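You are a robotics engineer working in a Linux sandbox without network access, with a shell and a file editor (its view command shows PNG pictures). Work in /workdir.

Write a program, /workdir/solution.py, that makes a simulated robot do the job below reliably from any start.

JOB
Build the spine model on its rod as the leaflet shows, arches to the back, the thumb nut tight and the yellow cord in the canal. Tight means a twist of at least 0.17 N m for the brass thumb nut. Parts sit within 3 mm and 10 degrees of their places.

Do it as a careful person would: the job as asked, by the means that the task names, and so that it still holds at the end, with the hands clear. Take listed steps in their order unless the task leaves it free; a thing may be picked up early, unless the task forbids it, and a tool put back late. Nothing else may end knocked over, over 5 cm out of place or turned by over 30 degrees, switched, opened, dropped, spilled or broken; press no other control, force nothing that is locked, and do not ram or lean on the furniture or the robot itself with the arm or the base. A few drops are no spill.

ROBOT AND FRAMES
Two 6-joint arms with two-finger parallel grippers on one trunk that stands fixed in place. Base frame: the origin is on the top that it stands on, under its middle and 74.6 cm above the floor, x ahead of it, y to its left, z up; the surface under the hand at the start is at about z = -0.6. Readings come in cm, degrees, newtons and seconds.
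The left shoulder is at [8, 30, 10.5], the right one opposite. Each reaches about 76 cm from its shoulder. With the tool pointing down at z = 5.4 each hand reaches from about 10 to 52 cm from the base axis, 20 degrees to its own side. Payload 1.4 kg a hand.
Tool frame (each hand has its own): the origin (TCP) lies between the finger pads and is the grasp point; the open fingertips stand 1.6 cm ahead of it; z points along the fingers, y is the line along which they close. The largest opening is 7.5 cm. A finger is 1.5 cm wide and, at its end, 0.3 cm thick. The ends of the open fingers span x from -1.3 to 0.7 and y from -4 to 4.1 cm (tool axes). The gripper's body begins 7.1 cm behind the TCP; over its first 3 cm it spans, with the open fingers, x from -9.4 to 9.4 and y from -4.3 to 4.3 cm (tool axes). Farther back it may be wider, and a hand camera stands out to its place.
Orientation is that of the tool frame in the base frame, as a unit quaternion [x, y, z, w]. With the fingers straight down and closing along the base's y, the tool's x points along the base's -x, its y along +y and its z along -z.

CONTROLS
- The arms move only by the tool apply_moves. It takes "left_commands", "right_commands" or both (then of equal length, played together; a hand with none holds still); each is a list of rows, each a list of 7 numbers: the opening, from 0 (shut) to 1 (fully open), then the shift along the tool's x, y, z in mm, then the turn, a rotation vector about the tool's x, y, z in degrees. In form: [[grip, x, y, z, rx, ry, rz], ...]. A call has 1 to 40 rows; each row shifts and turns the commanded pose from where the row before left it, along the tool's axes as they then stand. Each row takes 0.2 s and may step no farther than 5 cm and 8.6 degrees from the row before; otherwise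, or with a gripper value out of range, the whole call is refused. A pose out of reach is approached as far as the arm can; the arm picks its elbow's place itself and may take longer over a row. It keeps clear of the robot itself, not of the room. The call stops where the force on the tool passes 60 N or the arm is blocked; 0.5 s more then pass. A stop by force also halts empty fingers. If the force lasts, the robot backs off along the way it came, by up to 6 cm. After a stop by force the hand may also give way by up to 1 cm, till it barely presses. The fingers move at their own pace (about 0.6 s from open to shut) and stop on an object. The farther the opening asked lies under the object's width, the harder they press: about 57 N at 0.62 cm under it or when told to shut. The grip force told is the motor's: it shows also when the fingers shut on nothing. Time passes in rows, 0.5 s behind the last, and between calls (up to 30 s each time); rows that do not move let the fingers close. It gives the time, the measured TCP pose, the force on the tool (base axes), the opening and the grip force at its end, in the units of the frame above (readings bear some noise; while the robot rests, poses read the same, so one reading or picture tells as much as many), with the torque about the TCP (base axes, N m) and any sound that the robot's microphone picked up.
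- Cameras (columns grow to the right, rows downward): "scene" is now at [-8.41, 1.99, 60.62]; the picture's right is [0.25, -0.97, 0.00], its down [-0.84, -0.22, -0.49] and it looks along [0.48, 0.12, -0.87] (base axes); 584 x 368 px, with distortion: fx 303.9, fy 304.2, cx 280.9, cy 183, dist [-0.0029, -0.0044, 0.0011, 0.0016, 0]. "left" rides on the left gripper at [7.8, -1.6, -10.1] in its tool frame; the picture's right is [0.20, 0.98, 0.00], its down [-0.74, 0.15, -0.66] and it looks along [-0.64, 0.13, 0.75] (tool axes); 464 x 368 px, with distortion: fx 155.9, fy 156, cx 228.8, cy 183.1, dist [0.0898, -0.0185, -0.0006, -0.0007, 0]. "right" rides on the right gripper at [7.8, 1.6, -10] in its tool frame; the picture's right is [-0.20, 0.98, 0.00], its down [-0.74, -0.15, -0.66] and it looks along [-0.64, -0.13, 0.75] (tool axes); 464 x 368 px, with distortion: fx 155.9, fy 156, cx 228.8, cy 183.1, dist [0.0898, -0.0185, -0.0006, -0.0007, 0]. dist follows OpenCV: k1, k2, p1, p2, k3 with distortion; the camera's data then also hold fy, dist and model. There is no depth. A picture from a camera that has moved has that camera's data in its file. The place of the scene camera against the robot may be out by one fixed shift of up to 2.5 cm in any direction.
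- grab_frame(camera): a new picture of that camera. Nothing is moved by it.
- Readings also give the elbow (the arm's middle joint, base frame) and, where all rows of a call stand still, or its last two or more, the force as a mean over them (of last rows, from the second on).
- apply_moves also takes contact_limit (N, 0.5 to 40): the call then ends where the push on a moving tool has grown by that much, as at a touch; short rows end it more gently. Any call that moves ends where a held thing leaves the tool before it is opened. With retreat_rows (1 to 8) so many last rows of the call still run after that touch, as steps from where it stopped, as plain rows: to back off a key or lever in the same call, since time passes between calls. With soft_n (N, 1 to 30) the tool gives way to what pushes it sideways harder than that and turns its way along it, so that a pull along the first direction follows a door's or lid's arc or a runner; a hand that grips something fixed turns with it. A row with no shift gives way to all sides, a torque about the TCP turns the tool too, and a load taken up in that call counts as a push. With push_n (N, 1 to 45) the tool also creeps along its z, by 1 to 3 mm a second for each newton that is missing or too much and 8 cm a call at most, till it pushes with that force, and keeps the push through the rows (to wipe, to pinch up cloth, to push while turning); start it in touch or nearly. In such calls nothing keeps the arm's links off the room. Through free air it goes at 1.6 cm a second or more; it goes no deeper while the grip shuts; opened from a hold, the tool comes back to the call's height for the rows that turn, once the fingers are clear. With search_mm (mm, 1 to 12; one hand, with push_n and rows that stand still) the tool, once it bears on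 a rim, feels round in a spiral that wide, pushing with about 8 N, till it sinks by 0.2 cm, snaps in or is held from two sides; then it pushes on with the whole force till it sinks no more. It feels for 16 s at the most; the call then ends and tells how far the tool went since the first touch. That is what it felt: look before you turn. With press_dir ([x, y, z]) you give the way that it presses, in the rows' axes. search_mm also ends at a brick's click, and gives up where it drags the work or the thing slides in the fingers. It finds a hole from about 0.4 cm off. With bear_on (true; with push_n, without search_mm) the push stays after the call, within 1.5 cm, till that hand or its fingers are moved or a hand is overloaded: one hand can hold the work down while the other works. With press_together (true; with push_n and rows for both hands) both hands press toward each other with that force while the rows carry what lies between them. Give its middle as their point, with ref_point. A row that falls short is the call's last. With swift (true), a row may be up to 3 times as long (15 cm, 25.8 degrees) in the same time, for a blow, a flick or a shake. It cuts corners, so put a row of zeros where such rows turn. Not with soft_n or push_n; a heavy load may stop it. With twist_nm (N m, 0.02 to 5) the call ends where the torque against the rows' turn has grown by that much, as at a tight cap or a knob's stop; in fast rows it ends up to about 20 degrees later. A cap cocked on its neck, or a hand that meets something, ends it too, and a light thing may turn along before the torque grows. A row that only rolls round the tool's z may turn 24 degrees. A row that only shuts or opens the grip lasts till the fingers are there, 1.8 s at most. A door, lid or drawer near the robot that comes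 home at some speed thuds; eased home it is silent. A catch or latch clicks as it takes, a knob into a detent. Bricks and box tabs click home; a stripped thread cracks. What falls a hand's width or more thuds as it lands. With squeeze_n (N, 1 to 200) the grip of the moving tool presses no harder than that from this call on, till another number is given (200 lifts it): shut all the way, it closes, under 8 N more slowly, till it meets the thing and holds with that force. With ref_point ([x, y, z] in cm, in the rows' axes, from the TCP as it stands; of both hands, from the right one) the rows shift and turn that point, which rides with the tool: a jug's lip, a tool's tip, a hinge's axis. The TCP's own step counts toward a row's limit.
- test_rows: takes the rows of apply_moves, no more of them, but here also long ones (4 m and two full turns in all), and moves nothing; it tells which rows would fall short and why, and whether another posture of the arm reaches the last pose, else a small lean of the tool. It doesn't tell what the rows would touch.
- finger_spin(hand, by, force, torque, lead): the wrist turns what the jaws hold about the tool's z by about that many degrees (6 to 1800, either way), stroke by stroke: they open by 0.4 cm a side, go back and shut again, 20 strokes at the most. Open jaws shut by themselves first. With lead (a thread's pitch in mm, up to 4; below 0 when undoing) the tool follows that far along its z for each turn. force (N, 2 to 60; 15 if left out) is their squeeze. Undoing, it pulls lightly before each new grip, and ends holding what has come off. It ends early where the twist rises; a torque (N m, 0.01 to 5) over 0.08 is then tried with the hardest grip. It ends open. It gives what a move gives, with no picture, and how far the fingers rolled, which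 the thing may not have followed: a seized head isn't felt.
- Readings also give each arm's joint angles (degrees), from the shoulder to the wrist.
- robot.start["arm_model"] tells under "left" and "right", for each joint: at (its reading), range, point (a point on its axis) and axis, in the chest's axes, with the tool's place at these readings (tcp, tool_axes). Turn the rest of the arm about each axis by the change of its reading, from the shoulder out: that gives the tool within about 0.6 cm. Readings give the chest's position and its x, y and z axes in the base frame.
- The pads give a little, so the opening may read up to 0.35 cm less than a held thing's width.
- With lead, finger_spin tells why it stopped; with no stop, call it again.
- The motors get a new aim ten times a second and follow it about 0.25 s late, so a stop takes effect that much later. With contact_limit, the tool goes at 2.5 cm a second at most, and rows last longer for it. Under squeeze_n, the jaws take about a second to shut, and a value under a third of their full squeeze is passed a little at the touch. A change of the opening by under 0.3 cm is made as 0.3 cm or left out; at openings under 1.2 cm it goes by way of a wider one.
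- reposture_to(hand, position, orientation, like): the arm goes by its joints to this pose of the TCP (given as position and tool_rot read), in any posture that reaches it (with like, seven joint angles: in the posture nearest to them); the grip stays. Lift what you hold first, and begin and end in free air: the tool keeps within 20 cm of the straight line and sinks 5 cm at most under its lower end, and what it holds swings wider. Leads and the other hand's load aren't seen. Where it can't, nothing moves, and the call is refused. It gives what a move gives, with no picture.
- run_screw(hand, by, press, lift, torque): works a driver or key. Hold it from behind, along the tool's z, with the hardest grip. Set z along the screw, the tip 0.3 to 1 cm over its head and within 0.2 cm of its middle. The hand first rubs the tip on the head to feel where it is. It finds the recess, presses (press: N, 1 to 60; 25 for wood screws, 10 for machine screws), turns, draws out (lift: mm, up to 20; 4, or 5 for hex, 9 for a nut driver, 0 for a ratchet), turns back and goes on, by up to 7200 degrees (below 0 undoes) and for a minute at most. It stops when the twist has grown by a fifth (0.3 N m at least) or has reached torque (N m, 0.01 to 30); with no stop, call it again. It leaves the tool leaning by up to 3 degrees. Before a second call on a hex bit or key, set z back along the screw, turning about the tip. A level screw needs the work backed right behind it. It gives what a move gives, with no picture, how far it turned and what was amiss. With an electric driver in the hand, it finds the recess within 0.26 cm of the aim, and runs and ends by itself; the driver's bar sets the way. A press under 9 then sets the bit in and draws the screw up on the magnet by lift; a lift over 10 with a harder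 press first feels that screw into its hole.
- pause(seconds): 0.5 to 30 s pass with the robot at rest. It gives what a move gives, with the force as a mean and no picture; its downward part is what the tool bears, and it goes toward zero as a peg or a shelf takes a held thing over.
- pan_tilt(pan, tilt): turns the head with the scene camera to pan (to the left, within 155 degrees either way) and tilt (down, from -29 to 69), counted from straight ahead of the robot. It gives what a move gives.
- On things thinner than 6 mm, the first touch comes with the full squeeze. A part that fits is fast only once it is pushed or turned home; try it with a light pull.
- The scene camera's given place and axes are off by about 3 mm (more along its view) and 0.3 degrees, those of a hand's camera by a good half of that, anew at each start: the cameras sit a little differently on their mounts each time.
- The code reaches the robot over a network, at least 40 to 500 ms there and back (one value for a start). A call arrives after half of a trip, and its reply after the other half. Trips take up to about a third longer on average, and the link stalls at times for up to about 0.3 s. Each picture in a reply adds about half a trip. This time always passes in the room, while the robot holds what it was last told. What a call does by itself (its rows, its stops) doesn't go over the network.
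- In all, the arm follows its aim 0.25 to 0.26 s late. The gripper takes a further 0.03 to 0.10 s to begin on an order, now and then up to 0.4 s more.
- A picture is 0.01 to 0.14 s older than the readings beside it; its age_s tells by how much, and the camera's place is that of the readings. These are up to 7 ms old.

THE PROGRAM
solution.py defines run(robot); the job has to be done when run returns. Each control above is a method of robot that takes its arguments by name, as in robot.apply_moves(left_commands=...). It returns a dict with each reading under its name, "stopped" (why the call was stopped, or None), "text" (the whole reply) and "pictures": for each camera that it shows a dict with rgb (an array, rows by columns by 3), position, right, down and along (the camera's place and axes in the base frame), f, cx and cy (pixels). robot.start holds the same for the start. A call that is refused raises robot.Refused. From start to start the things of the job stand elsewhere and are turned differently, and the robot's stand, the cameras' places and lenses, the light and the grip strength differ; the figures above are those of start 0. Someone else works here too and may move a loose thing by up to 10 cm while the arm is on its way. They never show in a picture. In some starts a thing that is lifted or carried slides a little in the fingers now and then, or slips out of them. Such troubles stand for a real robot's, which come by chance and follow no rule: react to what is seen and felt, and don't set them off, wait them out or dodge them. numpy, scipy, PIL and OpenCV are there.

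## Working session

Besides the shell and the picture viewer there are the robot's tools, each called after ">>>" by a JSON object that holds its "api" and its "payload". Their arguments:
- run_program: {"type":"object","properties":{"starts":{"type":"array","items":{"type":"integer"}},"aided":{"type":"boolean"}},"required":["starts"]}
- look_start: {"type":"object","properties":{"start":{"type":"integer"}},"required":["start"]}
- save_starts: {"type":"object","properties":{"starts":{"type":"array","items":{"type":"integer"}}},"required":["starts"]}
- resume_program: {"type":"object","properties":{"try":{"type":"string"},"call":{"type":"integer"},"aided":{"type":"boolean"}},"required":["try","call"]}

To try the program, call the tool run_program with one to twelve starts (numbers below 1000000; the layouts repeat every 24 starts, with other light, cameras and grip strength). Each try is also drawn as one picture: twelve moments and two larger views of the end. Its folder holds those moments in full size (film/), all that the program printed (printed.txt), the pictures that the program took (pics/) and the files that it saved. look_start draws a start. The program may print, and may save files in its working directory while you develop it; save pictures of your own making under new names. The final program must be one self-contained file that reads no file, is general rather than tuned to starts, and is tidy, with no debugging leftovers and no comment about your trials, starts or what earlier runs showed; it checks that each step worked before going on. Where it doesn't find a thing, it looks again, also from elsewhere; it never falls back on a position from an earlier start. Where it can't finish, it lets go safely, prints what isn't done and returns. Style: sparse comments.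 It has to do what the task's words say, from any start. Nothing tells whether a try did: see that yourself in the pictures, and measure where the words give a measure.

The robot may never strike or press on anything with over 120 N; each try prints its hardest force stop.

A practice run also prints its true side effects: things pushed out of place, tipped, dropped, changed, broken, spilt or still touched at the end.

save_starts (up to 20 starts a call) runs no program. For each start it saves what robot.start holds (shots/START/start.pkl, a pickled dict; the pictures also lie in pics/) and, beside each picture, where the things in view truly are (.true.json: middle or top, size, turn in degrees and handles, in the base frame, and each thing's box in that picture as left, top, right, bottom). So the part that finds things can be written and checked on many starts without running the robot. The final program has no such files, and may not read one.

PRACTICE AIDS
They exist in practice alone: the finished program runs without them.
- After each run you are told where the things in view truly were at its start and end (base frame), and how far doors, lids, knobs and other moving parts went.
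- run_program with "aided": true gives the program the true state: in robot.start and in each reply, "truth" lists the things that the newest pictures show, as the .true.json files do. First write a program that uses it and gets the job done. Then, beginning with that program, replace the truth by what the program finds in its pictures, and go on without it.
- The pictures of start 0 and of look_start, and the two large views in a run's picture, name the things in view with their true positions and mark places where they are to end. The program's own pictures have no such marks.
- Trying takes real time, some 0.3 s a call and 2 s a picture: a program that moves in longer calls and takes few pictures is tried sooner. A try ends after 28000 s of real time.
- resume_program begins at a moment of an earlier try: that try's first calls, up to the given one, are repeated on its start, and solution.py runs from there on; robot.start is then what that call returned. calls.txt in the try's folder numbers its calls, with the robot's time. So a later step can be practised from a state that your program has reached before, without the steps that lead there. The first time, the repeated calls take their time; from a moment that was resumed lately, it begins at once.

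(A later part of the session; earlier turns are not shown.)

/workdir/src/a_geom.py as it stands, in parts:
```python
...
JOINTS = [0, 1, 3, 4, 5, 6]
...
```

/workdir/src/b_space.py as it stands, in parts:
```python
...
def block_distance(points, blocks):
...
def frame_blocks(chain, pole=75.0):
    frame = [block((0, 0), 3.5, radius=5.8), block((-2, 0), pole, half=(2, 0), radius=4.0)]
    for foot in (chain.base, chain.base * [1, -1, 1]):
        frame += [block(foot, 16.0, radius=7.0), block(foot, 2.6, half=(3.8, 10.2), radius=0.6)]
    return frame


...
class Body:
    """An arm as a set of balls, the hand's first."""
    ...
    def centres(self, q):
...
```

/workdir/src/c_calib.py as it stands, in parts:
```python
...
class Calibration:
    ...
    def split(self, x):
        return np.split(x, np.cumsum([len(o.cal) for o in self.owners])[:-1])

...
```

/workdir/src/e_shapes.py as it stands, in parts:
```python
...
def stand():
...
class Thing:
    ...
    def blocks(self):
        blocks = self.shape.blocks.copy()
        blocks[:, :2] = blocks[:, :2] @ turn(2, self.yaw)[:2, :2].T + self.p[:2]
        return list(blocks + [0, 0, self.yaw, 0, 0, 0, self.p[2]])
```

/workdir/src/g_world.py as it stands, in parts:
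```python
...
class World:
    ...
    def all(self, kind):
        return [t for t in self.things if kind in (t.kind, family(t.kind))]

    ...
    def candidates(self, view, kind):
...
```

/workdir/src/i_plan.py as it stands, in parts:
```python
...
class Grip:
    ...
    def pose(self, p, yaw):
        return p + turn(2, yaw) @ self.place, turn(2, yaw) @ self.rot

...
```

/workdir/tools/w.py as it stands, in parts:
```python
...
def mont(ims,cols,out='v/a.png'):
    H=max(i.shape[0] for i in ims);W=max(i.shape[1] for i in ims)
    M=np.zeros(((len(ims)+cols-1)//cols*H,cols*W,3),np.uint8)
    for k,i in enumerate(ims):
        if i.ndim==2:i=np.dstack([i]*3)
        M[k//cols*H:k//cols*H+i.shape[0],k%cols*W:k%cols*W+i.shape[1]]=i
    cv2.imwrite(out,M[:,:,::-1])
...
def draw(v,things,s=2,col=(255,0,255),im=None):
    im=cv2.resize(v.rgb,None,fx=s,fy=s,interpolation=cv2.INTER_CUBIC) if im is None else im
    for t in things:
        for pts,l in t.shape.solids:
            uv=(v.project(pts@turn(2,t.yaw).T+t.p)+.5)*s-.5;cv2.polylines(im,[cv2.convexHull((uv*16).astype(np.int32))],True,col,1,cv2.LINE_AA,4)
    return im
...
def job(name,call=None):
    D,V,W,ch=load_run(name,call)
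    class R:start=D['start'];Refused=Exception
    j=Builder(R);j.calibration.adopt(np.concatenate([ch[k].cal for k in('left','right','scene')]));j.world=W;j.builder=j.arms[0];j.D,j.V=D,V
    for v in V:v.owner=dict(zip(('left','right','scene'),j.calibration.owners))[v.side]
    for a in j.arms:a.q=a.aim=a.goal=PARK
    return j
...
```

>>> {"api": "run_program", "payload": {"starts": [268,292,298,302,326,286,310,282,300,295,291,287], "aided": true}}

```text
start 268: the program ran to its end; ended at 1707 s after 825 calls; force stops 0; side effects: none; picture: runs/061_start268/film.png
truly, at the start (base frame, cm): spinal disc middle [28.6, 36.0, 0.3], turned 159.0 degrees; red tipped vertebra middle [37.0, 44.4, 1.2], turned -1.0 degrees; spinal disc middle [13.4, -0.6, 0.3], turned -51.0 degrees; orange tipped vertebra middle [13.2, 43.1, 1.2], turned 138.0 degrees; spinal disc middle [16.9, 8.3, 0.3], turned 167.0 degrees; yellow tipped vertebra middle [17.6, 70.7, 1.1], turned -9.0 degrees; spinal disc middle [49.8, 8.6, 0.3], turned 49.0 degrees; green tipped vertebra middle [16.7, 19.9, 1.1], turned 63.0 degrees; spinal disc middle [25.9, 6.0, 0.3], turned 42.0 degrees; blue tipped vertebra middle [57.3, 72.1, 1.1], turned -4.0 degrees; spinal disc middle [49.0, -1.5, 0.3], turned -176.0 degrees; purple tipped vertebra middle [15.9, 59.2, 1.0], turned 98.0 degrees; black collar middle [41.4, -4.0, 0.3], turned 30.0 degrees; spinal cord model middle [44.1, -0.8, 0.7], turned -177.0 degrees; brass thumb nut middle [37.9, 5.0, 0.6], turned -35.0 degrees; spine stand middle [35.7, 20.8, 13.5], turned -90.0 degrees
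truly, at the end (base frame, cm): spinal disc middle [34.5, 20.8, 9.2], turned 89.0 degrees; red tipped vertebra middle [37.2, 20.7, 7.6], turned -91.0 degrees; spinal disc middle [34.5, 20.8, 22.1], turned 91.0 degrees; orange tipped vertebra middle [37.2, 20.7, 10.9], turned -92.0 degrees; spinal disc middle [34.5, 20.8, 18.9], turned -90.0 degrees; yellow tipped vertebra middle [37.2, 20.8, 14.1], turned 90.0 degrees; green tipped vertebra middle [37.3, 20.8, 17.3], turned -91.0 degrees; spinal disc middle [34.5, 20.8, 15.7], turned 91.0 degrees; blue tipped vertebra middle [37.4, 20.8, 20.5], turned -90.0 degrees; spinal disc middle [34.5, 20.8, 12.5], turned -91.0 degrees; purple tipped vertebra middle [37.4, 20.8, 23.6], turned -90.0 degrees; black collar middle [34.5, 20.9, 25.1], turned 55.0 degrees; spinal cord model middle [37.3, 20.5, 21.9], turned 147.0 degrees; brass thumb nut middle [34.5, 20.8, 26.2], turned -29.0 degrees

start 292: the program ran to its end; ended at 895 s after 438 calls; force stops 0; side effects: none; picture: runs/061_start292/film.png
truly, at the start (base frame, cm): spinal disc middle [28.6, 36.0, 0.3], turned 159.0 degrees; red tipped vertebra middle [37.0, 44.4, 1.2], turned -1.0 degrees; spinal disc middle [13.4, -0.6, 0.3], turned -51.0 degrees; orange tipped vertebra middle [13.2, 43.1, 1.2], turned 138.0 degrees; spinal disc middle [16.9, 8.3, 0.3], turned 167.0 degrees; yellow tipped vertebra middle [17.6, 70.7, 1.1], turned -9.0 degrees; spinal disc middle [49.8, 8.6, 0.3], turned 49.0 degrees; green tipped vertebra middle [16.7, 19.9, 1.1], turned 63.0 degrees; spinal disc middle [25.9, 6.0, 0.3], turned 42.0 degrees; blue tipped vertebra middle [57.3, 72.1, 1.1], turned -4.0 degrees; spinal disc middle [49.0, -1.5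, 0.3], turned -176.0 degrees; purple tipped vertebra middle [15.9, 59.2, 1.0], turned 98.0 degrees; black collar middle [41.5, -4.0, 0.3], turned 30.0 degrees; spinal cord model middle [44.7, -0.7, 0.7], turned -148.0 degrees; brass thumb nut middle [37.9, 5.0, 0.6], turned -35.0 degrees; spine stand middle [35.7, 20.8, 13.5], turned -90.0 degrees
truly, at the end (base frame, cm): spinal disc middle [34.5, 20.7, 9.2], turned 90.0 degrees; red tipped vertebra middle [37.2, 20.7, 7.5], turned -91.0 degrees; spinal disc middle [13.4, -0.6, 0.3], turned -51.0 degrees; orange tipped vertebra middle [37.3, 20.8, 10.8], turned -90.0 degrees; spinal disc middle [34.5, 20.8, 18.9], turned -90.0 degrees; yellow tipped vertebra middle [37.3, 20.8, 14.1], turned -91.0 degrees; spinal disc middle [34.6, 20.8, 5.9], turned -89.0 degrees; green tipped vertebra middle [37.3, 20.9, 17.3], turned -88.0 degrees; spinal disc middle [34.5, 20.8, 15.7], turned 90.0 degrees; blue tipped vertebra middle [62.9, 71.9, 1.1], turned -29.0 degrees; spinal disc middle [34.5, 20.8, 12.4], turned -89.0 degrees; purple tipped vertebra middle [15.9, 59.2, 1.0], turned 98.0 degrees; black collar middle [41.5, -4.0, 0.3], turned 30.0 degrees; spinal cord model middle [44.7, -0.7, 0.7], turned -147.0 degrees; brass thumb nut middle [37.9, 5.0, 0.6], turned -35.0 degrees

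start 298: the program ran to its end; ended at 1462 s after 824 calls; force stops 0; side effects: none; picture: runs/061_start298/film.png
truly, at the start (base frame, cm): spinal disc middle [37.5, -0.6, 0.2], turned 38.0 degrees; red tipped vertebra middle [31.6, 36.5, 1.1], turned -102.0 degrees; spinal disc middle [50.5, 7.1, 0.2], turned -8.0 degrees; orange tipped vertebra middle [15.7, 7.8, 1.1], turned -171.0 degrees; spinal disc middle [16.9, -13.8, 0.2], turned -17.0 degrees; yellow tipped vertebra middle [24.3, 58.1, 1.0], turned 68.0 degrees; spinal disc middle [30.8, -11.2, 0.2], turned 67.0 degrees; green tipped vertebra middle [42.4, 29.3, 1.0], turned 86.0 degrees; spinal disc middle [14.9, 27.6, 0.2], turned -126.0 degrees; blue tipped vertebra middle [36.4, 53.2, 1.0], turned -22.0 degrees; spinal disc middle [43.5, -7.4, 0.2], turned -108.0 degrees; purple tipped vertebra middle [17.7, 36.7, 0.9], turned 75.0 degrees; black collar middle [17.0, -24.2, 0.2], turned -31.0 degrees; spinal cord model middle [46.4, -2.3, 0.6], turned -163.0 degrees; brass thumb nut middle [46.1, -20.3, 0.5], turned -72.0 degrees; cord holder middle [36.9, -25.0, 3.7], turned -99.0 degrees
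truly, at the end (base frame, cm): spinal disc middle [33.3, 14.9, 9.1], turned 82.0 degrees; red tipped vertebra middle [36.0, 14.6, 7.4], turned -98.0 degrees; orange tipped vertebra middle [36.0, 14.4, 10.7], turned -100.0 degrees; spinal disc middle [33.3, 14.9, 21.9], turned 77.0 degrees; yellow tipped vertebra middle [36.1, 14.4, 14.0], turned -101.0 degrees; spinal disc middle [33.3, 14.9, 15.6], turned 79.0 degrees; green tipped vertebra middle [36.1, 14.4, 17.2], turned -101.0 degrees; spinal disc middle [33.3, 15.0, 18.8], turned -102.0 degrees; blue tipped vertebra middle [36.1, 14.3, 20.3], turned -102.0 degrees; spinal disc middle [33.3, 14.9, 12.3], turned -101.0 degrees; purple tipped vertebra middle [36.1, 14.3, 23.4], turned -103.0 degrees; black collar middle [33.3, 15.0, 24.9], turned 40.0 degrees; spinal cord model middle [36.2, 14.6, 21.7], turned 110.0 degrees; brass thumb nut middle [33.3, 14.9, 26.1], turned 134.0 degrees

start 302: the program ran to its end; ended at 1453 s after 793 calls; force stops 0; side effects: none; picture: runs/061_start302/film.png
truly, at the start (base frame, cm): spinal disc middle [46.5, -34.0, -0.3], turned 146.0 degrees; red tipped vertebra middle [14.6, -7.9, 0.6], turned 120.0 degrees; spinal disc middle [57.9, -26.3, -0.3], turned -103.0 degrees; orange tipped vertebra middle [21.1, -24.2, 0.6], turned -48.0 degrees; spinal disc middle [30.7, -40.5, -0.3], turned 131.0 degrees; yellow tipped vertebra middle [17.4, 20.8, 0.5], turned 17.0 degrees; spinal disc middle [53.1, -14.8, -0.3], turned -154.0 degrees; green tipped vertebra middle [43.7, 1.6, 0.5], turned -48.0 degrees; spinal disc middle [38.7, -34.9, -0.3], turned -105.0 degrees; blue tipped vertebra middle [34.4, 25.9, 0.5], turned -141.0 degrees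; spinal disc middle [29.7, -56.9, -0.3], turned -6.0 degrees; purple tipped vertebra middle [30.3, 13.6, 0.4], turned -69.0 degrees; black collar middle [52.9, -30.1, -0.3], turned -11.0 degrees; spinal cord model middle [39.4, -48.6, 0.1], turned -152.0 degrees; spine stand middle [38.5, -17.7, 12.9], turned -83.0 degrees; leaflet middle [60.7, 11.4, 12.5], turned -83.0 degrees
truly, at the end (base frame, cm): spinal disc middle [37.4, -17.9, 11.8], turned -85.0 degrees; red tipped vertebra middle [40.0, -17.6, 6.9], turned -83.0 degrees; spinal disc middle [37.3, -17.9, 8.6], turned -84.0 degrees; orange tipped vertebra middle [40.1, -17.6, 10.2], turned -84.0 degrees; spinal disc middle [37.3, -17.9, 18.2], turned 96.0 degrees; yellow tipped vertebra middle [40.1, -17.6, 13.5], turned -85.0 degrees; green tipped vertebra middle [40.1, -17.7, 16.7], turned -86.0 degrees; spinal disc middle [37.3, -17.9, 15.1], turned -84.0 degrees; blue tipped vertebra middle [40.1, -17.6, 19.8], turned -85.0 degrees; spinal disc middle [37.3, -17.9, 21.4], turned 93.0 degrees; purple tipped vertebra middle [40.2, -17.7, 22.9], turned -87.0 degrees; black collar middle [37.3, -17.8, 24.4], turned -21.0 degrees; spinal cord model middle [40.2, -17.7, 21.2], turned 103.0 degrees; brass thumb nut middle [37.3, -17.9, 25.6], turned -147.0 degrees

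start 326: the program ran to its end; ended at 1315 s after 805 calls; force stops 0; side effects: none; picture: runs/061_start326/film.png
truly, at the start (base frame, cm): spinal disc middle [46.5, -34.0, -0.3], turned 146.0 degrees; red tipped vertebra middle [14.6, -7.9, 0.6], turned 120.0 degrees; spinal disc middle [57.9, -26.3, -0.3], turned -103.0 degrees; orange tipped vertebra middle [21.1, -24.2, 0.6], turned -48.0 degrees; spinal disc middle [30.7, -40.5, -0.3], turned 131.0 degrees; yellow tipped vertebra middle [17.4, 20.8, 0.5], turned 17.0 degrees; spinal disc middle [53.1, -14.8, -0.3], turned -154.0 degrees; green tipped vertebra middle [43.7, 1.6, 0.5], turned -48.0 degrees; spinal disc middle [38.7, -34.9, -0.3], turned -105.0 degrees; blue tipped vertebra middle [34.4, 25.9, 0.5], turned -141.0 degrees; spinal disc middle [29.7, -56.9, -0.3], turned -6.0 degrees; purple tipped vertebra middle [30.3, 13.6, 0.4], turned -69.0 degrees; black collar middle [52.9, -30.1, -0.3], turned -11.0 degrees; spinal cord model middle [39.4, -48.6, 0.1], turned -152.0 degrees; spine stand middle [38.5, -17.7, 12.9], turned -83.0 degrees; leaflet middle [60.7, 11.4, 12.5], turned -83.0 degrees
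truly, at the end (base frame, cm): spinal disc middle [37.0, -17.9, 15.1], turned 93.0 degrees; red tipped vertebra middle [39.7, -17.8, 6.9], turned -87.0 degrees; spinal disc middle [37.1, -17.9, 8.5], turned -86.0 degrees; orange tipped vertebra middle [39.8, -17.7, 10.2], turned -86.0 degrees; spinal disc middle [37.0, -17.9, 18.3], turned 93.0 degrees; yellow tipped vertebra middle [39.7, -17.7, 13.5], turned -86.0 degrees; green tipped vertebra middle [39.8, -17.7, 16.7], turned -87.0 degrees; spinal disc middle [37.0, -17.9, 11.8], turned -87.0 degrees; blue tipped vertebra middle [39.8, -17.7, 19.9], turned -86.0 degrees; spinal disc middle [37.0, -17.9, 21.4], turned 93.0 degrees; purple tipped vertebra middle [39.8, -17.8, 22.9], turned -87.0 degrees; black collar middle [37.0, -17.9, 24.4], turned -16.0 degrees; spinal cord model middle [39.7, -17.4, 21.2], turned 109.0 degrees; brass thumb nut middle [37.0, -17.9, 25.6], turned -69.0 degrees

start 286: the program ran to its end; ended at 1525 s after 743 calls; force stops 0; side effects: none; picture: runs/061_start286/film.png
truly, at the start (base frame, cm): spinal disc middle [29.4, -7.1, 0.2], turned 71.0 degrees; red tipped vertebra middle [38.3, 27.8, 1.0], turned -159.0 degrees; spinal disc middle [40.9, -23.3, 0.2], turned 98.0 degrees; orange tipped vertebra middle [22.0, 10.0, 1.0], turned 59.0 degrees; spinal disc middle [13.8, -0.7, 0.2], turned -37.0 degrees; yellow tipped vertebra middle [47.2, 58.2, 1.0], turned 158.0 degrees; spinal disc middle [24.3, -14.5, 0.2], turned 117.0 degrees; green tipped vertebra middle [20.6, 26.9, 1.0], turned -127.0 degrees; spinal disc middle [13.9, -24.5, 0.2], turned -102.0 degrees; blue tipped vertebra middle [45.0, 46.0, 1.0], turned 62.0 degrees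; spinal disc middle [22.5, -32.7, 0.2], turned 54.0 degrees; purple tipped vertebra middle [21.6, 47.0, 0.9], turned -142.0 degrees; black collar middle [5.5, -8.5, 0.2], turned -130.0 degrees; spinal cord model middle [39.5, -13.6, 0.6], turned 59.0 degrees; brass thumb nut middle [49.4, -9.3, 0.5], turned -100.0 degrees; cord holder middle [33.3, -19.1, 3.7], turned -96.0 degrees
truly, at the end (base frame, cm): red tipped vertebra middle [38.6, 9.0, 7.4], turned -107.0 degrees; spinal disc middle [36.1, 9.8, 12.3], turned -107.0 degrees; orange tipped vertebra middle [38.7, 9.0, 10.7], turned -108.0 degrees; spinal disc middle [36.0, 9.8, 15.5], turned 73.0 degrees; yellow tipped vertebra middle [38.7, 9.0, 14.0], turned -107.0 degrees; spinal disc middle [36.0, 9.8, 9.0], turned 73.0 degrees; green tipped vertebra middle [38.7, 8.9, 17.2], turned -108.0 degrees; spinal disc middle [36.1, 9.8, 18.7], turned 72.0 degrees; blue tipped vertebra middle [38.7, 8.9, 20.3], turned -108.0 degrees; spinal disc middle [36.1, 9.8, 21.9], turned -108.0 degrees; purple tipped vertebra middle [38.8, 8.9, 23.4], turned -109.0 degrees; black collar middle [36.1, 9.9, 24.9], turned 2.0 degrees; spinal cord model middle [38.8, 9.2, 21.7], turned 86.0 degrees; brass thumb nut middle [36.1, 9.8, 26.1], turned 4.0 degrees

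start 310: the program ran to its end; ended at 1287 s after 737 calls; force stops 0; side effects: none; picture: runs/061_start310/film.png
truly, at the start (base frame, cm): spinal disc middle [29.4, -7.1, 0.2], turned 71.0 degrees; red tipped vertebra middle [38.3, 27.8, 1.0], turned -159.0 degrees; spinal disc middle [40.9, -23.3, 0.2], turned 98.0 degrees; orange tipped vertebra middle [22.0, 10.0, 1.0], turned 59.0 degrees; spinal disc middle [13.8, -0.7, 0.2], turned -37.0 degrees; yellow tipped vertebra middle [47.2, 58.2, 1.0], turned 158.0 degrees; spinal disc middle [24.3, -14.5, 0.2], turned 117.0 degrees; green tipped vertebra middle [20.6, 26.9, 1.0], turned -127.0 degrees; spinal disc middle [13.9, -24.5, 0.2], turned -102.0 degrees; blue tipped vertebra middle [45.0, 46.0, 1.0], turned 62.0 degrees; spinal disc middle [22.5, -32.7, 0.2], turned 54.0 degrees; purple tipped vertebra middle [21.6, 47.0, 0.9], turned -142.0 degrees; black collar middle [5.5, -8.5, 0.2], turned -130.0 degrees; spinal cord model middle [39.8, -13.7, 0.6], turned 59.0 degrees; brass thumb nut middle [49.4, -9.3, 0.5], turned -100.0 degrees; cord holder middle [33.3, -19.1, 3.7], turned -96.0 degrees
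truly, at the end (base frame, cm): red tipped vertebra middle [38.8, 9.0, 7.4], turned -104.0 degrees; spinal disc middle [36.2, 9.7, 12.4], turned -104.0 degrees; orange tipped vertebra middle [38.9, 9.1, 10.7], turned -105.0 degrees; spinal disc middle [36.2, 9.7, 15.6], turned 76.0 degrees; yellow tipped vertebra middle [38.9, 9.0, 14.0], turned -104.0 degrees; spinal disc middle [36.2, 9.7, 9.1], turned 76.0 degrees; green tipped vertebra middle [38.9, 9.0, 17.2], turned -103.0 degrees; spinal disc middle [36.3, 9.7, 18.8], turned 76.0 degrees; blue tipped vertebra middle [38.9, 9.1, 20.4], turned -104.0 degrees; spinal disc middle [36.3, 9.7, 21.9], turned -104.0 degrees; purple tipped vertebra middle [39.0, 9.1, 23.5], turned -102.0 degrees; black collar middle [36.2, 9.8, 25.0], turned 9.0 degrees; spinal cord model middle [39.1, 9.1, 21.8], turned 90.0 degrees; brass thumb nut middle [36.2, 9.7, 26.1], turned -111.0 degrees

start 282: the program ran to its end; ended at 1370 s after 816 calls; force stops 0; side effects: none; picture: runs/061_start282/film.png
truly, at the start (base frame, cm): spinal disc middle [29.4, -59.7, 0.3], turned 86.0 degrees; red tipped vertebra middle [39.1, 12.8, 1.1], turned -107.0 degrees; spinal disc middle [28.6, -38.2, 0.3], turned -70.0 degrees; orange tipped vertebra middle [20.1, -16.0, 1.1], turned 171.0 degrees; spinal disc middle [48.4, -31.1, 0.3], turned 46.0 degrees; yellow tipped vertebra middle [23.1, 29.9, 1.1], turned 73.0 degrees; spinal disc middle [34.1, 0.4, 0.3], turned -95.0 degrees; green tipped vertebra middle [43.3, -3.7, 1.1], turned -20.0 degrees; spinal disc middle [19.7, -67.1, 0.3], turned -26.0 degrees; blue tipped vertebra middle [34.7, 31.0, 1.1], turned -1.0 degrees; spinal disc middle [48.9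, -39.5, 0.3], turned -98.0 degrees; purple tipped vertebra middle [17.2, 11.8, 1.0], turned -161.0 degrees; spinal cord model middle [19.9, -65.9, 1.1], turned -95.0 degrees; brass thumb nut middle [21.4, -52.6, 0.6], turned -88.0 degrees; spine stand middle [36.4, -18.7, 13.5], turned -94.0 degrees; cord holder middle [42.1, -58.2, 3.8], turned -94.0 degrees
truly, at the end (base frame, cm): spinal disc middle [35.2, -18.6, 18.8], turned 84.0 degrees; red tipped vertebra middle [37.9, -18.8, 7.5], turned -93.0 degrees; spinal disc middle [35.2, -18.7, 15.6], turned -95.0 degrees; orange tipped vertebra middle [37.9, -18.8, 10.8], turned -93.0 degrees; yellow tipped vertebra middle [38.0, -18.9, 14.0], turned -95.0 degrees; spinal disc middle [35.2, -18.7, 12.4], turned -94.0 degrees; green tipped vertebra middle [38.0, -18.9, 17.3], turned -95.0 degrees; spinal disc middle [35.2, -18.6, 22.0], turned 84.0 degrees; blue tipped vertebra middle [38.0, -18.9, 20.4], turned -96.0 degrees; spinal disc middle [35.2, -18.6, 9.1], turned -95.0 degrees; purple tipped vertebra middle [38.0, -18.9, 23.5], turned -96.0 degrees; black collar middle [35.1, -18.5, 25.0], turned 149.0 degrees; spinal cord model middle [38.0, -18.7, 21.8], turned 97.0 degrees; brass thumb nut middle [35.2, -18.6, 26.2], turned 106.0 degrees

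start 300: the program ran to its end; ended at 1192 s after 673 calls; force stops 0; side effects: none; picture: runs/061_start300/film.png
truly, at the start (base frame, cm): spinal disc middle [53.6, -14.8, -0.2], turned 21.0 degrees; red tipped vertebra middle [38.5, 54.0, 0.6], turned -44.0 degrees; spinal disc middle [18.6, -16.3, -0.2], turned 16.0 degrees; orange tipped vertebra middle [7.8, 48.2, 0.6], turned 91.0 degrees; spinal disc middle [20.0, -27.7, -0.2], turned -13.0 degrees; yellow tipped vertebra middle [14.6, 68.3, 0.6], turned 76.0 degrees; spinal disc middle [12.3, 19.8, -0.2], turned -154.0 degrees; green tipped vertebra middle [33.8, 41.4, 0.6], turned -89.0 degrees; spinal disc middle [18.9, 30.1, -0.2], turned -138.0 degrees; blue tipped vertebra middle [39.6, 67.4, 0.6], turned -9.0 degrees; spinal disc middle [22.4, 14.8, -0.2], turned 81.0 degrees; purple tipped vertebra middle [21.8, 39.4, 0.5], turned 78.0 degrees; black collar middle [12.3, -6.9, -0.2], turned 166.0 degrees; spinal cord model middle [50.6, 15.0, 0.2], turned 98.0 degrees; brass thumb nut middle [47.9, 10.0, 0.1], turned 52.0 degrees; spine stand middle [33.9, 21.6, 13.0], turned -86.0 degrees
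truly, at the end (base frame, cm): spinal disc middle [32.6, 21.6, 15.2], turned 93.0 degrees; red tipped vertebra middle [35.3, 21.7, 7.0], turned -87.0 degrees; spinal disc middle [32.6, 21.5, 18.4], turned 93.0 degrees; orange tipped vertebra middle [35.3, 21.7, 10.3], turned -87.0 degrees; spinal disc middle [32.6, 21.6, 21.5], turned 92.0 degrees; yellow tipped vertebra middle [35.4, 21.7, 13.6], turned -87.0 degrees; spinal disc middle [32.6, 21.6, 12.0], turned -87.0 degrees; green tipped vertebra middle [35.3, 21.7, 16.8], turned -88.0 degrees; spinal disc middle [32.6, 21.6, 8.7], turned 93.0 degrees; blue tipped vertebra middle [35.4, 21.7, 20.0], turned -88.0 degrees; purple tipped vertebra middle [35.4, 21.8, 23.1], turned -86.0 degrees; black collar middle [32.5, 21.6, 24.6], turned -108.0 degrees; spinal cord model middle [35.5, 21.7, 21.4], turned 49.0 degrees; brass thumb nut middle [32.6, 21.6, 25.7], turned 7.0 degrees

start 295: the program ran to its end; ended at 1234 s after 756 calls; force stops 0; side effects: none; picture: runs/061_start295/film.png
truly, at the start (base frame, cm): spinal disc middle [34.3, -65.4, -0.5], turned 158.0 degrees; red tipped vertebra middle [37.9, 10.4, 0.4], turned -162.0 degrees; spinal disc middle [24.6, -65.9, -0.5], turned 98.0 degrees; orange tipped vertebra middle [20.5, -15.9, 0.4], turned 145.0 degrees; spinal disc middle [30.8, -35.3, -0.5], turned -142.0 degrees; yellow tipped vertebra middle [14.2, 16.3, 0.4], turned -93.0 degrees; spinal disc middle [42.1, -57.9, -0.5], turned 150.0 degrees; green tipped vertebra middle [38.9, -3.6, 0.3], turned 91.0 degrees; spinal disc middle [60.9, -30.2, -0.5], turned 7.0 degrees; blue tipped vertebra middle [25.7, 26.2, 0.3], turned -4.0 degrees; purple tipped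 vertebra middle [28.4, 5.8, 0.2], turned -175.0 degrees; spinal cord model middle [41.1, -35.6, -0.1], turned 75.0 degrees; brass thumb nut middle [58.9, -23.9, -0.2], turned 75.0 degrees; spine stand middle [38.6, -18.5, 12.8], turned -84.0 degrees; cord holder middle [51.1, -56.4, 3.0], turned -84.0 degrees; leaflet middle [60.6, 3.6, 12.4], turned -78.0 degrees
truly, at the end (base frame, cm): spinal disc middle [37.4, -18.7, 18.1], turned -86.0 degrees; red tipped vertebra middle [40.1, -18.4, 6.8], turned -85.0 degrees; spinal disc middle [37.4, -18.6, 21.2], turned 92.0 degrees; orange tipped vertebra middle [40.1, -18.4, 10.1], turned -85.0 degrees; spinal disc middle [37.4, -18.7, 8.4], turned -84.0 degrees; yellow tipped vertebra middle [40.1, -18.5, 13.3], turned -86.0 degrees; spinal disc middle [37.4, -18.7, 14.9], turned -85.0 degrees; green tipped vertebra middle [40.2, -18.5, 16.5], turned -87.0 degrees; spinal disc middle [37.4, -18.7, 5.1], turned -85.0 degrees; blue tipped vertebra middle [40.2, -18.4, 19.7], turned -86.0 degrees; spinal disc middle [37.4, -18.6, 11.7], turned -85.0 degrees; purple tipped vertebra middle [40.2, -18.6, 22.7], turned -88.0 degrees; black collar middle [37.3, -18.6, 24.3], turned -98.0 degrees; spinal cord model middle [40.3, -18.3, 21.1], turned 107.0 degrees; brass thumb nut middle [37.4, -18.7, 25.4], turned 179.0 degrees

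start 291: the program ran to its end; ended at 1338 s after 775 calls; force stops 0; side effects: none; picture: runs/061_start291/film.png
truly, at the start (base frame, cm): spinal disc middle [24.0, -5.4, -0.4], turned 79.0 degrees; red tipped vertebra middle [28.6, 49.2, 0.5], turned -156.0 degrees; spinal disc middle [41.2, 0.1, -0.4], turned -82.0 degrees; orange tipped vertebra middle [20.3, 34.1, 0.5], turned 82.0 degrees; spinal disc middle [21.7, 2.0, -0.4], turned -174.0 degrees; yellow tipped vertebra middle [27.3, 63.2, 0.5], turned 158.0 degrees; spinal disc middle [21.2, 9.6, -0.4], turned 115.0 degrees; green tipped vertebra middle [11.3, 53.9, 0.4], turned 82.0 degrees; spinal disc middle [4.1, -11.9, -0.4], turned 71.0 degrees; blue tipped vertebra middle [42.4, 61.5, 0.4], turned -27.0 degrees; spinal disc middle [59.7, 13.0, -0.4], turned 44.0 degrees; purple tipped vertebra middle [34.9, 36.6, 0.3], turned -64.0 degrees; black collar middle [27.9, -17.0, -0.3], turned -121.0 degrees; spinal cord model middle [31.8, -11.0, 0.0], turned 105.0 degrees; brass thumb nut middle [53.1, -10.9, -0.1], turned 68.0 degrees; cord holder middle [44.3, -20.0, 3.1], turned -88.0 degrees
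truly, at the end (base frame, cm): spinal disc middle [33.3, 18.6, 18.2], turned 89.0 degrees; red tipped vertebra middle [36.0, 18.6, 6.9], turned -89.0 degrees; spinal disc middle [33.3, 18.6, 8.5], turned -90.0 degrees; orange tipped vertebra middle [36.0, 18.6, 10.1], turned -90.0 degrees; spinal disc middle [33.3, 18.6, 15.0], turned -90.0 degrees; yellow tipped vertebra middle [36.1, 18.6, 13.4], turned -90.0 degrees; spinal disc middle [33.3, 18.6, 11.8], turned 92.0 degrees; green tipped vertebra middle [36.1, 18.6, 16.6], turned -91.0 degrees; spinal disc middle [33.3, 18.6, 21.3], turned -92.0 degrees; blue tipped vertebra middle [36.1, 18.5, 19.8], turned -91.0 degrees; purple tipped vertebra middle [36.1, 18.6, 22.8], turned -91.0 degrees; black collar middle [33.3, 18.7, 24.3], turned -50.0 degrees; spinal cord model middle [36.1, 18.8, 21.2], turned 102.0 degrees; brass thumb nut middle [33.3, 18.6, 25.5], turned -95.0 degrees

start 287: the program ran to its end; ended at 1434 s after 796 calls; force stops 0; side effects: none; picture: runs/061_start287/film.png
truly, at the start (base frame, cm): spinal disc middle [34.2, -3.8, -0.1], turned 39.0 degrees; red tipped vertebra middle [43.8, 39.5, 0.8], turned -32.0 degrees; spinal disc middle [51.9, -7.6, -0.1], turned -19.0 degrees; orange tipped vertebra middle [20.8, 59.8, 0.8], turned 64.0 degrees; spinal disc middle [23.3, -15.1, -0.1], turned 144.0 degrees; yellow tipped vertebra middle [32.9, 54.7, 0.8], turned -85.0 degrees; spinal disc middle [38.7, -11.1, -0.1], turned -6.0 degrees; green tipped vertebra middle [19.2, 18.8, 0.7], turned 49.0 degrees; spinal disc middle [42.1, -5.1, -0.1], turned 12.0 degrees; blue tipped vertebra middle [48.9, 54.0, 0.7], turned 90.0 degrees; spinal disc middle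 [51.2, 12.3, -0.1], turned 127.0 degrees; purple tipped vertebra middle [20.4, 37.8, 0.6], turned -75.0 degrees; black collar middle [42.6, -16.9, 0.0], turned 159.0 degrees; spinal cord model middle [30.8, -15.6, 0.3], turned -56.0 degrees; brass thumb nut middle [27.4, -1.2, 0.2], turned 42.0 degrees; cord holder middle [38.5, -25.4, 3.4], turned -97.0 degrees
truly, at the end (base frame, cm): spinal disc middle [34.1, 14.5, 12.1], turned 82.0 degrees; red tipped vertebra middle [36.7, 14.1, 7.2], turned -98.0 degrees; spinal disc middle [34.0, 14.4, 15.3], turned 81.0 degrees; orange tipped vertebra middle [36.8, 14.1, 10.4], turned -99.0 degrees; spinal disc middle [34.0, 14.5, 21.6], turned -100.0 degrees; yellow tipped vertebra middle [36.7, 14.0, 13.7], turned -100.0 degrees; spinal disc middle [34.0, 14.4, 18.5], turned 81.0 degrees; green tipped vertebra middle [36.8, 14.0, 16.9], turned -99.0 degrees; spinal disc middle [34.1, 14.4, 8.8], turned 81.0 degrees; blue tipped vertebra middle [36.8, 14.0, 20.1], turned -100.0 degrees; spinal disc middle [34.0, 14.4, 5.5], turned -98.0 degrees; purple tipped vertebra middle [36.8, 14.0, 23.1], turned -99.0 degrees; black collar middle [34.0, 14.5, 24.7], turned -160.0 degrees; spinal cord model middle [36.9, 14.1, 21.5], turned 73.0 degrees; brass thumb nut middle [34.0, 14.5, 25.8], turned -144.0 degrees
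```

```bash
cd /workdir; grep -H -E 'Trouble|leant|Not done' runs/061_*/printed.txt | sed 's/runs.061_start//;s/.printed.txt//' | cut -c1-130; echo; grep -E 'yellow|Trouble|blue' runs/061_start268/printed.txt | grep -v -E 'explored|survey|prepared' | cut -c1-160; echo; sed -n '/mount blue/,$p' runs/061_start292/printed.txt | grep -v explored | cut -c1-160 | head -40
```

```text
268:Trouble: the left arm stopped: stopped in row 6 (left hand): the held thing left the tool; the commanded pose is now the measu
268:Trouble: the hand does not get down to the part
268:Trouble: the hand does not get down to the part
287:Trouble: the fingers missed the disc
287:Trouble: the cord sticks in the canal
291:165   !! 60 None ['the left forearm leant on something, up to 16 N']
291:166   !! 61 None ['the left forearm leant on something, up to 12 N']
291:167   !! 62 None ['the left forearm leant on something, up to 8 N']
291:168   !! 63 None ['the left forearm leant on something, up to 10 N']
291:168   !! 64 None ['the left forearm leant on something, up to 7 N']
291:170   !! 65 None ['the left forearm leant on something, up to 8 N']
291:171   !! 66 None ['the left forearm leant on something, up to 9 N']
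291:180   !! 67 None ['the left forearm leant on something, up to 11 N']
291:Trouble: the left arm stopped: fell short
291:Trouble: the right arm stopped: fell short
292:Trouble: the hand does not get down to the part
292:Trouble: the hand does not get down to the part
292:Trouble: the hand does not get down to the part
292:Trouble: the hand does not get down to the part
292:Trouble: the hand does not get down to the part
292:Trouble: the hand does not get down to the part
292:Trouble: the hand does not get down to the part
292:Trouble: no way to take the blue
292:Not done: mounting the blue, mounting the disc, mounting the purple, mounting the collar, mounting the nut, tightening the nut
310:Trouble: the fingers missed the disc
326:Trouble: the fingers missed the disc
326:Trouble: the right arm stopped: stopped in row 4 (right hand): the held thing left the tool; the commanded pose is now the mea

538 == mount yellow call 233
548  look 57 yellow False [12.12 70.54] [-4.79  3.02] 81.51 0.72 (array([12.9, 73.3,  1.1]), -9.0, 0)
552  look 59 yellow True [12.02 70.52] [-0.1  -0.02] 80.59 0.83 (array([12.9, 73.3,  1.1]), -9.0, 0)
565  pick yellow left 0 55 open 4.62 off [-0.13  0.   -0.01]
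Trouble: the left arm stopped: stopped in row 6 (left hand): the held thing left the tool; the commanded pose is now the measured one
574 == mount yellow call 251
699  look 73 yellow True [18.31 69.57] [0.1 0.1] 85.17 0.83 (array([18.8, 72.3,  1.1]), 175.0, 179)
711  pick yellow left 0 55 open 4.62 off [-0.07  0.   -0.05]
904 == mount blue call 396
914  look 93 blue True [56.93 69.34] [0.55 0.21] 85.68 0.78 (array([57.3, 72.1,  1.1]), -4.0, 0)
Trouble: the hand does not get down to the part
931 == mount blue call 409
943  look 95 blue True [57.2  69.46] [0.26 0.12] 80.79 0.78 (array([57.9, 72.2,  1.1]), -9.0, 0)
Trouble: the hand does not get down to the part
960 == mount blue call 422
971  look 97 blue True [57.8  69.29] [ 0.6  -0.17] 70.53 0.81 (array([58.8, 71.8,  1.1]), -19.0, 0)
981  pick blue left -80 44 open 0.68 off [-0.21 -0.    0.17]
998  look 99 blue False [39.34 41.79] [ 4.79 -0.35] 73.96 0.74 (array([40.5, 44.6,  1.1]), -16.0, 0)
1004  look 101 blue True [39.33 41.66] [-0.02 -0.12] 73.77 0.83 (array([40.5, 44.6,  1.1]), -16.0, 0)
1013  pick blue left 0 0 open 4.24 off [ 0.08  0.   -0.02]
1027  look 103 blue True [34.63 38.74] [0.21 0.15] 13.38 0.84 (array([37.6, 39.4,  1.1]), -76.0, 0)
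1039  pick blue left 0 55 open 4.24 off [-0.06 -0.   -0.01]

652 == mount blue call 327
664  look 73 blue True [57.34 69.6 ] [0.91 0.18] 86.2 0.79 (array([57.3, 72.1,  1.1]), -4.0, 0)
Trouble: the hand does not get down to the part
680 == mount blue call 340
691  look 75 blue True [57.79 69.37] [ 0.45 -0.23] 74.79 0.79 (array([58.2, 72. ,  1.1]), -15.0, 0)
Trouble: the hand does not get down to the part
708 == mount blue call 353
719  look 77 blue True [58.25 69.42] [0.46 0.05] 74.1 0.85 (array([58.7, 71.9,  1.1]), -16.0, 0)
Trouble: the hand does not get down to the part
737 == mount blue call 366
746  look 79 blue False [58.03 69.98] [-0.21  0.57] 71.37 0.85 (array([59.1, 72.2,  1.1]), -18.0, 0)
755  look 81 blue True [58.44 69.71] [ 0.41 -0.28] 72.53 0.85 (array([59.1, 72.2,  1.1]), -18.0, 0)
Trouble: the hand does not get down to the part
771 == mount blue call 383
783  look 83 blue False [60.29 69.75] [1.86 0.04] 72.49 0.85 (array([60.8, 72.3,  1.1]), -18.0, 0)
791  look 85 blue True [60.58 70.19] [0.28 0.44] 72.84 0.85 (array([60.8, 72.3,  1.1]), -18.0, 0)
Trouble: the hand does not get down to the part
808 == mount blue call 400
819  look 87 blue True [60.9  69.63] [ 0.32 -0.56] 75.02 0.87 (array([61.4, 72.3,  1.1]), -15.0, 0)
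Trouble: the hand does not get down to the part
836 == mount blue call 413
846  look 89 blue False [61.27 69.71] [0.37 0.08] 69.49 0.87 (array([62. , 72.2,  1.1]), -18.0, 0)
855  look 91 blue True [61.2  69.89] [-0.07  0.19] 71.23 0.87 (array([62. , 72.2,  1.1]), -18.0, 0)
Trouble: the hand does not get down to the part
872 == mount blue call 430
882  look 93 blue False [61.36 70.  ] [0.15 0.11] 57.9 0.87 (array([62.9, 71.9,  1.1]), -29.0, 0)
Trouble: no way to take the blue
Not done: mounting the blue, mounting the disc, mounting the purple, mounting the collar, mounting the nut, tightening the nut, laying the cord.
895 end 220.77
                                                                                                                                                                
```

```bash
cd /workdir && export OMP_NUM_THREADS=1 && grep -v -E 'hover|probe' runs/061_start291/printed.txt | sed -n 5,32p | cut -c1-250; grep -B4 -A1 'fell short' runs/061_start291/printed.txt | tail -7| cut -c1-330; cat > /tmp/t.py <<'E'
import sys,re;sys.path.insert(0,'tools')
from w import *
for r in sys.argv[1:]:
    d=glob.glob('runs/'+r)[0];calls={int(l.split()[2]):'right' in l for l in open(d+'/printed.txt') if 'leant' in l};Ss=sorted(int(os.path.basename(f)[1:-4]) for f in glob.glob(d+'/S*.pkl'))
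    j=job(r,max(s for s in Ss if s<=min(calls)))
    for n,k,kw,rep in j.D['mov']:
        if n in calls:
            arm=j.arms[calls[n]];q=np.array(rep[arm.side+'_joint angles'])[JOINTS];b=Body(arm.chain,4);c=b.centres(q);m=len(b.tool)
            print(r,n,arm.side,q,arm.chain.pose(q)[0],block_distance(c[m:],j.world.blocks())[:7].min(),block_distance(c[m:],frame_blocks(arm.chain))[:7],c[m+1].round())
E
python3 /tmp/t.py 061_start291
```

```text
116 prepared left [32.58 18.62  0.  ] 2.39 sta(33,19)0.83 lea(60,49)0.65 hol(44,-20)0.83 pur(32,35)0.80 ora(22,34)0.81 red(27,52)0.81 nut(53,-11)0.81 cor(34,-10)0.81 dis(21,2)0.85 dis(4,-12)0.89 dis(24,-5)0.87 dis(21,10)0.87 dis(41,0)0.80 col(27,-17)
116 == mount disc call 51
155  look 24 disc False [59.02 13.09] [ 0.08 -0.26] -47.24 0.87 (array([59.7, 13. , -0.4]), 44.0, 0)
161  look 26 disc True [59.03 13.06] [ 0.01 -0.03] -46.62 0.87 (array([59.7, 13. , -0.4]), 44.0, 0)
165   !! 60 None ['the left forearm leant on something, up to 16 N']
166   !! 61 None ['the left forearm leant on something, up to 12 N']
167   !! 62 None ['the left forearm leant on something, up to 8 N']
168   !! 63 None ['the left forearm leant on something, up to 10 N']
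168   !! 64 None ['the left forearm leant on something, up to 7 N']
168   Z 2 0.15 56.44
170   !! 65 None ['the left forearm leant on something, up to 8 N']
171   !! 66 None ['the left forearm leant on something, up to 9 N']
171  pick disc left 148 -20 open 4.15 off [ 0.31 -0.    0.19]
180   !! 67 None ['the left forearm leant on something, up to 11 N']
185  put [31.   3.5] 120.0
189  look 28 disc True [31.25  3.85] [0.15 0.27] 119.48 0.87 (array([31.8,  3.7, -0.4]), -150.0, 0)
196   Z 0 0.01 36.79
200  pick disc left 0 50 open 4.33 off [ 0.11 -0.   -0.14]
214   seat [0.07 0.01 5.74] 5.6 [-2.1, 1.2, 3.3]
216 == mount red call 91
225  look 32 red True [26.6  51.71] [-0.04  0.12] -65.89 0.89 (array([28.6, 49.2,  0.5]), -156.0, 0)
230   Z 0 -0.11 31.11
233  pick red left 0 0 open 5.03 off [ 0.14 -0.   -0.16]
241  put [34.5 49. ] 30.0
246  look 34 red True [34.49 49.33] [0.07 0.29] 29.93 0.89 (array([37.6, 50.5,  0.5]), -60.0, 0)
254   Z 0 0.03 34.57
257  pick red left 0 55 open 5.03 off [-0.04 -0.   -0.07]
274   seat [ 0.15 -0.02  6.24] 6.38 [1.1, 0.5, 2.0]
--
695   seat [ 0.06 -0.1  19.28] 19.43 [1.8, -1.7, 2.3]
698 == mount disc call 381
708  look 89 disc True [  3.54 -11.73] [-0.04  0.  ] -19.81 0.89 (array([  4.1, -11.9,  -0.4]), 71.0, 0)
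712   !! 389 None ["right hand out of reach, approached as far as the arm can: row 2 (row 2: the arm would meet the robot's body; short by 0.5 cm and 0.0 degrees)"]
Trouble: the right arm stopped: fell short
722 == mount disc call 394
061_start291 60 left [  7.3  57.8  34.6  74.6  69.5 106.2] [59.15 13.76  8.97] 5.0724525 [50.18 44.2  39.19 34.19 29.21 24.25 19.34] [55. 24. 30.]
061_start291 61 left [  7.2  57.2  46.5  64.2  69.5 106.5] [59.21 13.89  4.19] 4.9413395 [49.92 43.33 38.4  33.51 28.67 23.92 19.31] [55. 24. 25.]
061_start291 62 left [  7.3  58.3  46.1  63.   69.5 106.4] [59.62 13.75  3.49] 5.090599 [50.21 43.45 38.52 33.61 28.76 23.99 19.36] [55. 24. 24.]
061_start291 63 left [  7.5  59.2  47.2  62.2  69.5 106.2] [59.3  13.6   2.16] 5.298044 [50.23 43.43 38.5  33.61 28.77 24.01 19.41] [55. 23. 23.]
061_start291 64 left [  7.5  59.3  47.2  62.   69.5 106.2] [59.36 13.6   2.08] 5.3032875 [50.26 43.43 38.51 33.61 28.77 24.02 19.41] [55. 23. 23.]
061_start291 65 left [  7.5  59.5  47.   62.3  69.2 106.1] [59.27 13.53  2.03] 5.3057537 [50.28 43.47 38.54 33.64 28.8  24.04 19.42] [56. 23. 23.]
061_start291 66 left [  7.5  60.3  36.9  72.1  69.5 106.1] [59.16 13.59  5.71] 5.304863 [50.45 44.25 39.25 34.26 29.29 24.35 19.47] [56. 23. 26.]
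061_start291 67 left [ 56.8  40.6  68.5  76.6  99.  -37.8] [31.26  2.35  6.12] 15.529126 [26.19 27.08 23.66 20.79 18.69 17.58 17.6 ] [30. -7. 28.]
```

```bash
cd /workdir && export OMP_NUM_THREADS=1 && cat > /tmp/t2.py <<'E'
import sys,re;sys.path.insert(0,'tools')
from w import *
j=job('061_start291',91);arm=j.arms[0];L=j.world.all('leaflet')[0];print(L.p,L.yaw,L.score,[(t['centre'],t['yaw']) for T in j.D['truth'] for t in T[1] if 'leaf' in t['name']][::40])
for n,k,kw,rep in j.D['mov']:
    if n in (60,62,65):
        q=np.array(rep['left_joint angles'])[JOINTS];b=Body(arm.chain,4);c=b.centres(q)[len(b.tool):]
        print(n,block_distance(c,L.blocks())[:7],block_distance(c,j.stand.blocks())[:8],rep['left_ft_force'])
for k in(0,1,2):
    v=j.V[k];print([(t.p[:2],round(t.yaw),round(t.score,2)) for t in j.world.candidates(v,'leaflet')])
mont([draw(j.V[k],[L],1) for k in(0,2,24,26)],2)
E
python3 /tmp/t2.py
```

```text
[59.53 48.73  0.  ] 1.9031652737426221 0.6511258537000666 [([59.9, 43.6, 12.5], -88.0)]
60 [ 5.07  9.6  13.06 16.75 20.48 24.43 28.3 ] [29.34 22.3  17.67 13.35  9.68  7.54  8.13 11.52] [-8.1, 1.6, 1.0]
62 [ 5.09  6.91 10.86 14.83 19.23 23.62 28.11] [27.15 22.76 18.1  13.69  9.89  7.58  8.08 11.45] [-0.1, 1.0, 1.9]
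65 [ 5.31  6.48 10.15 14.18 18.71 23.09 27.67] [26.28 22.95 18.27 13.84  9.98  7.54  7.89 11.24] [-7.6, 2.1, 1.7]
[(array([59.78, 43.94]), 3, np.float64(0.73)), (array([ 0.75, 44.51]), 2, np.float64(0.68)), (array([59.74, 43.82]), 2, np.float64(0.69)), (array([ 1.52, 25.47]), 3, np.float64(0.68))]
[(array([  2.92, -10.92]), 3, np.float64(0.5)), (array([  2.93, -10.86]), 3, np.float64(0.52))]
[(array([60.12, 37.83]), 3, np.float64(0.54)), (array([ 1.57, 26.33]), 3, np.float64(0.69)), (array([59.76, 43.99]), 3, np.float64(0.69)), (array([ 0.75, 43.94]), 2, np.float64(0.68))]
```

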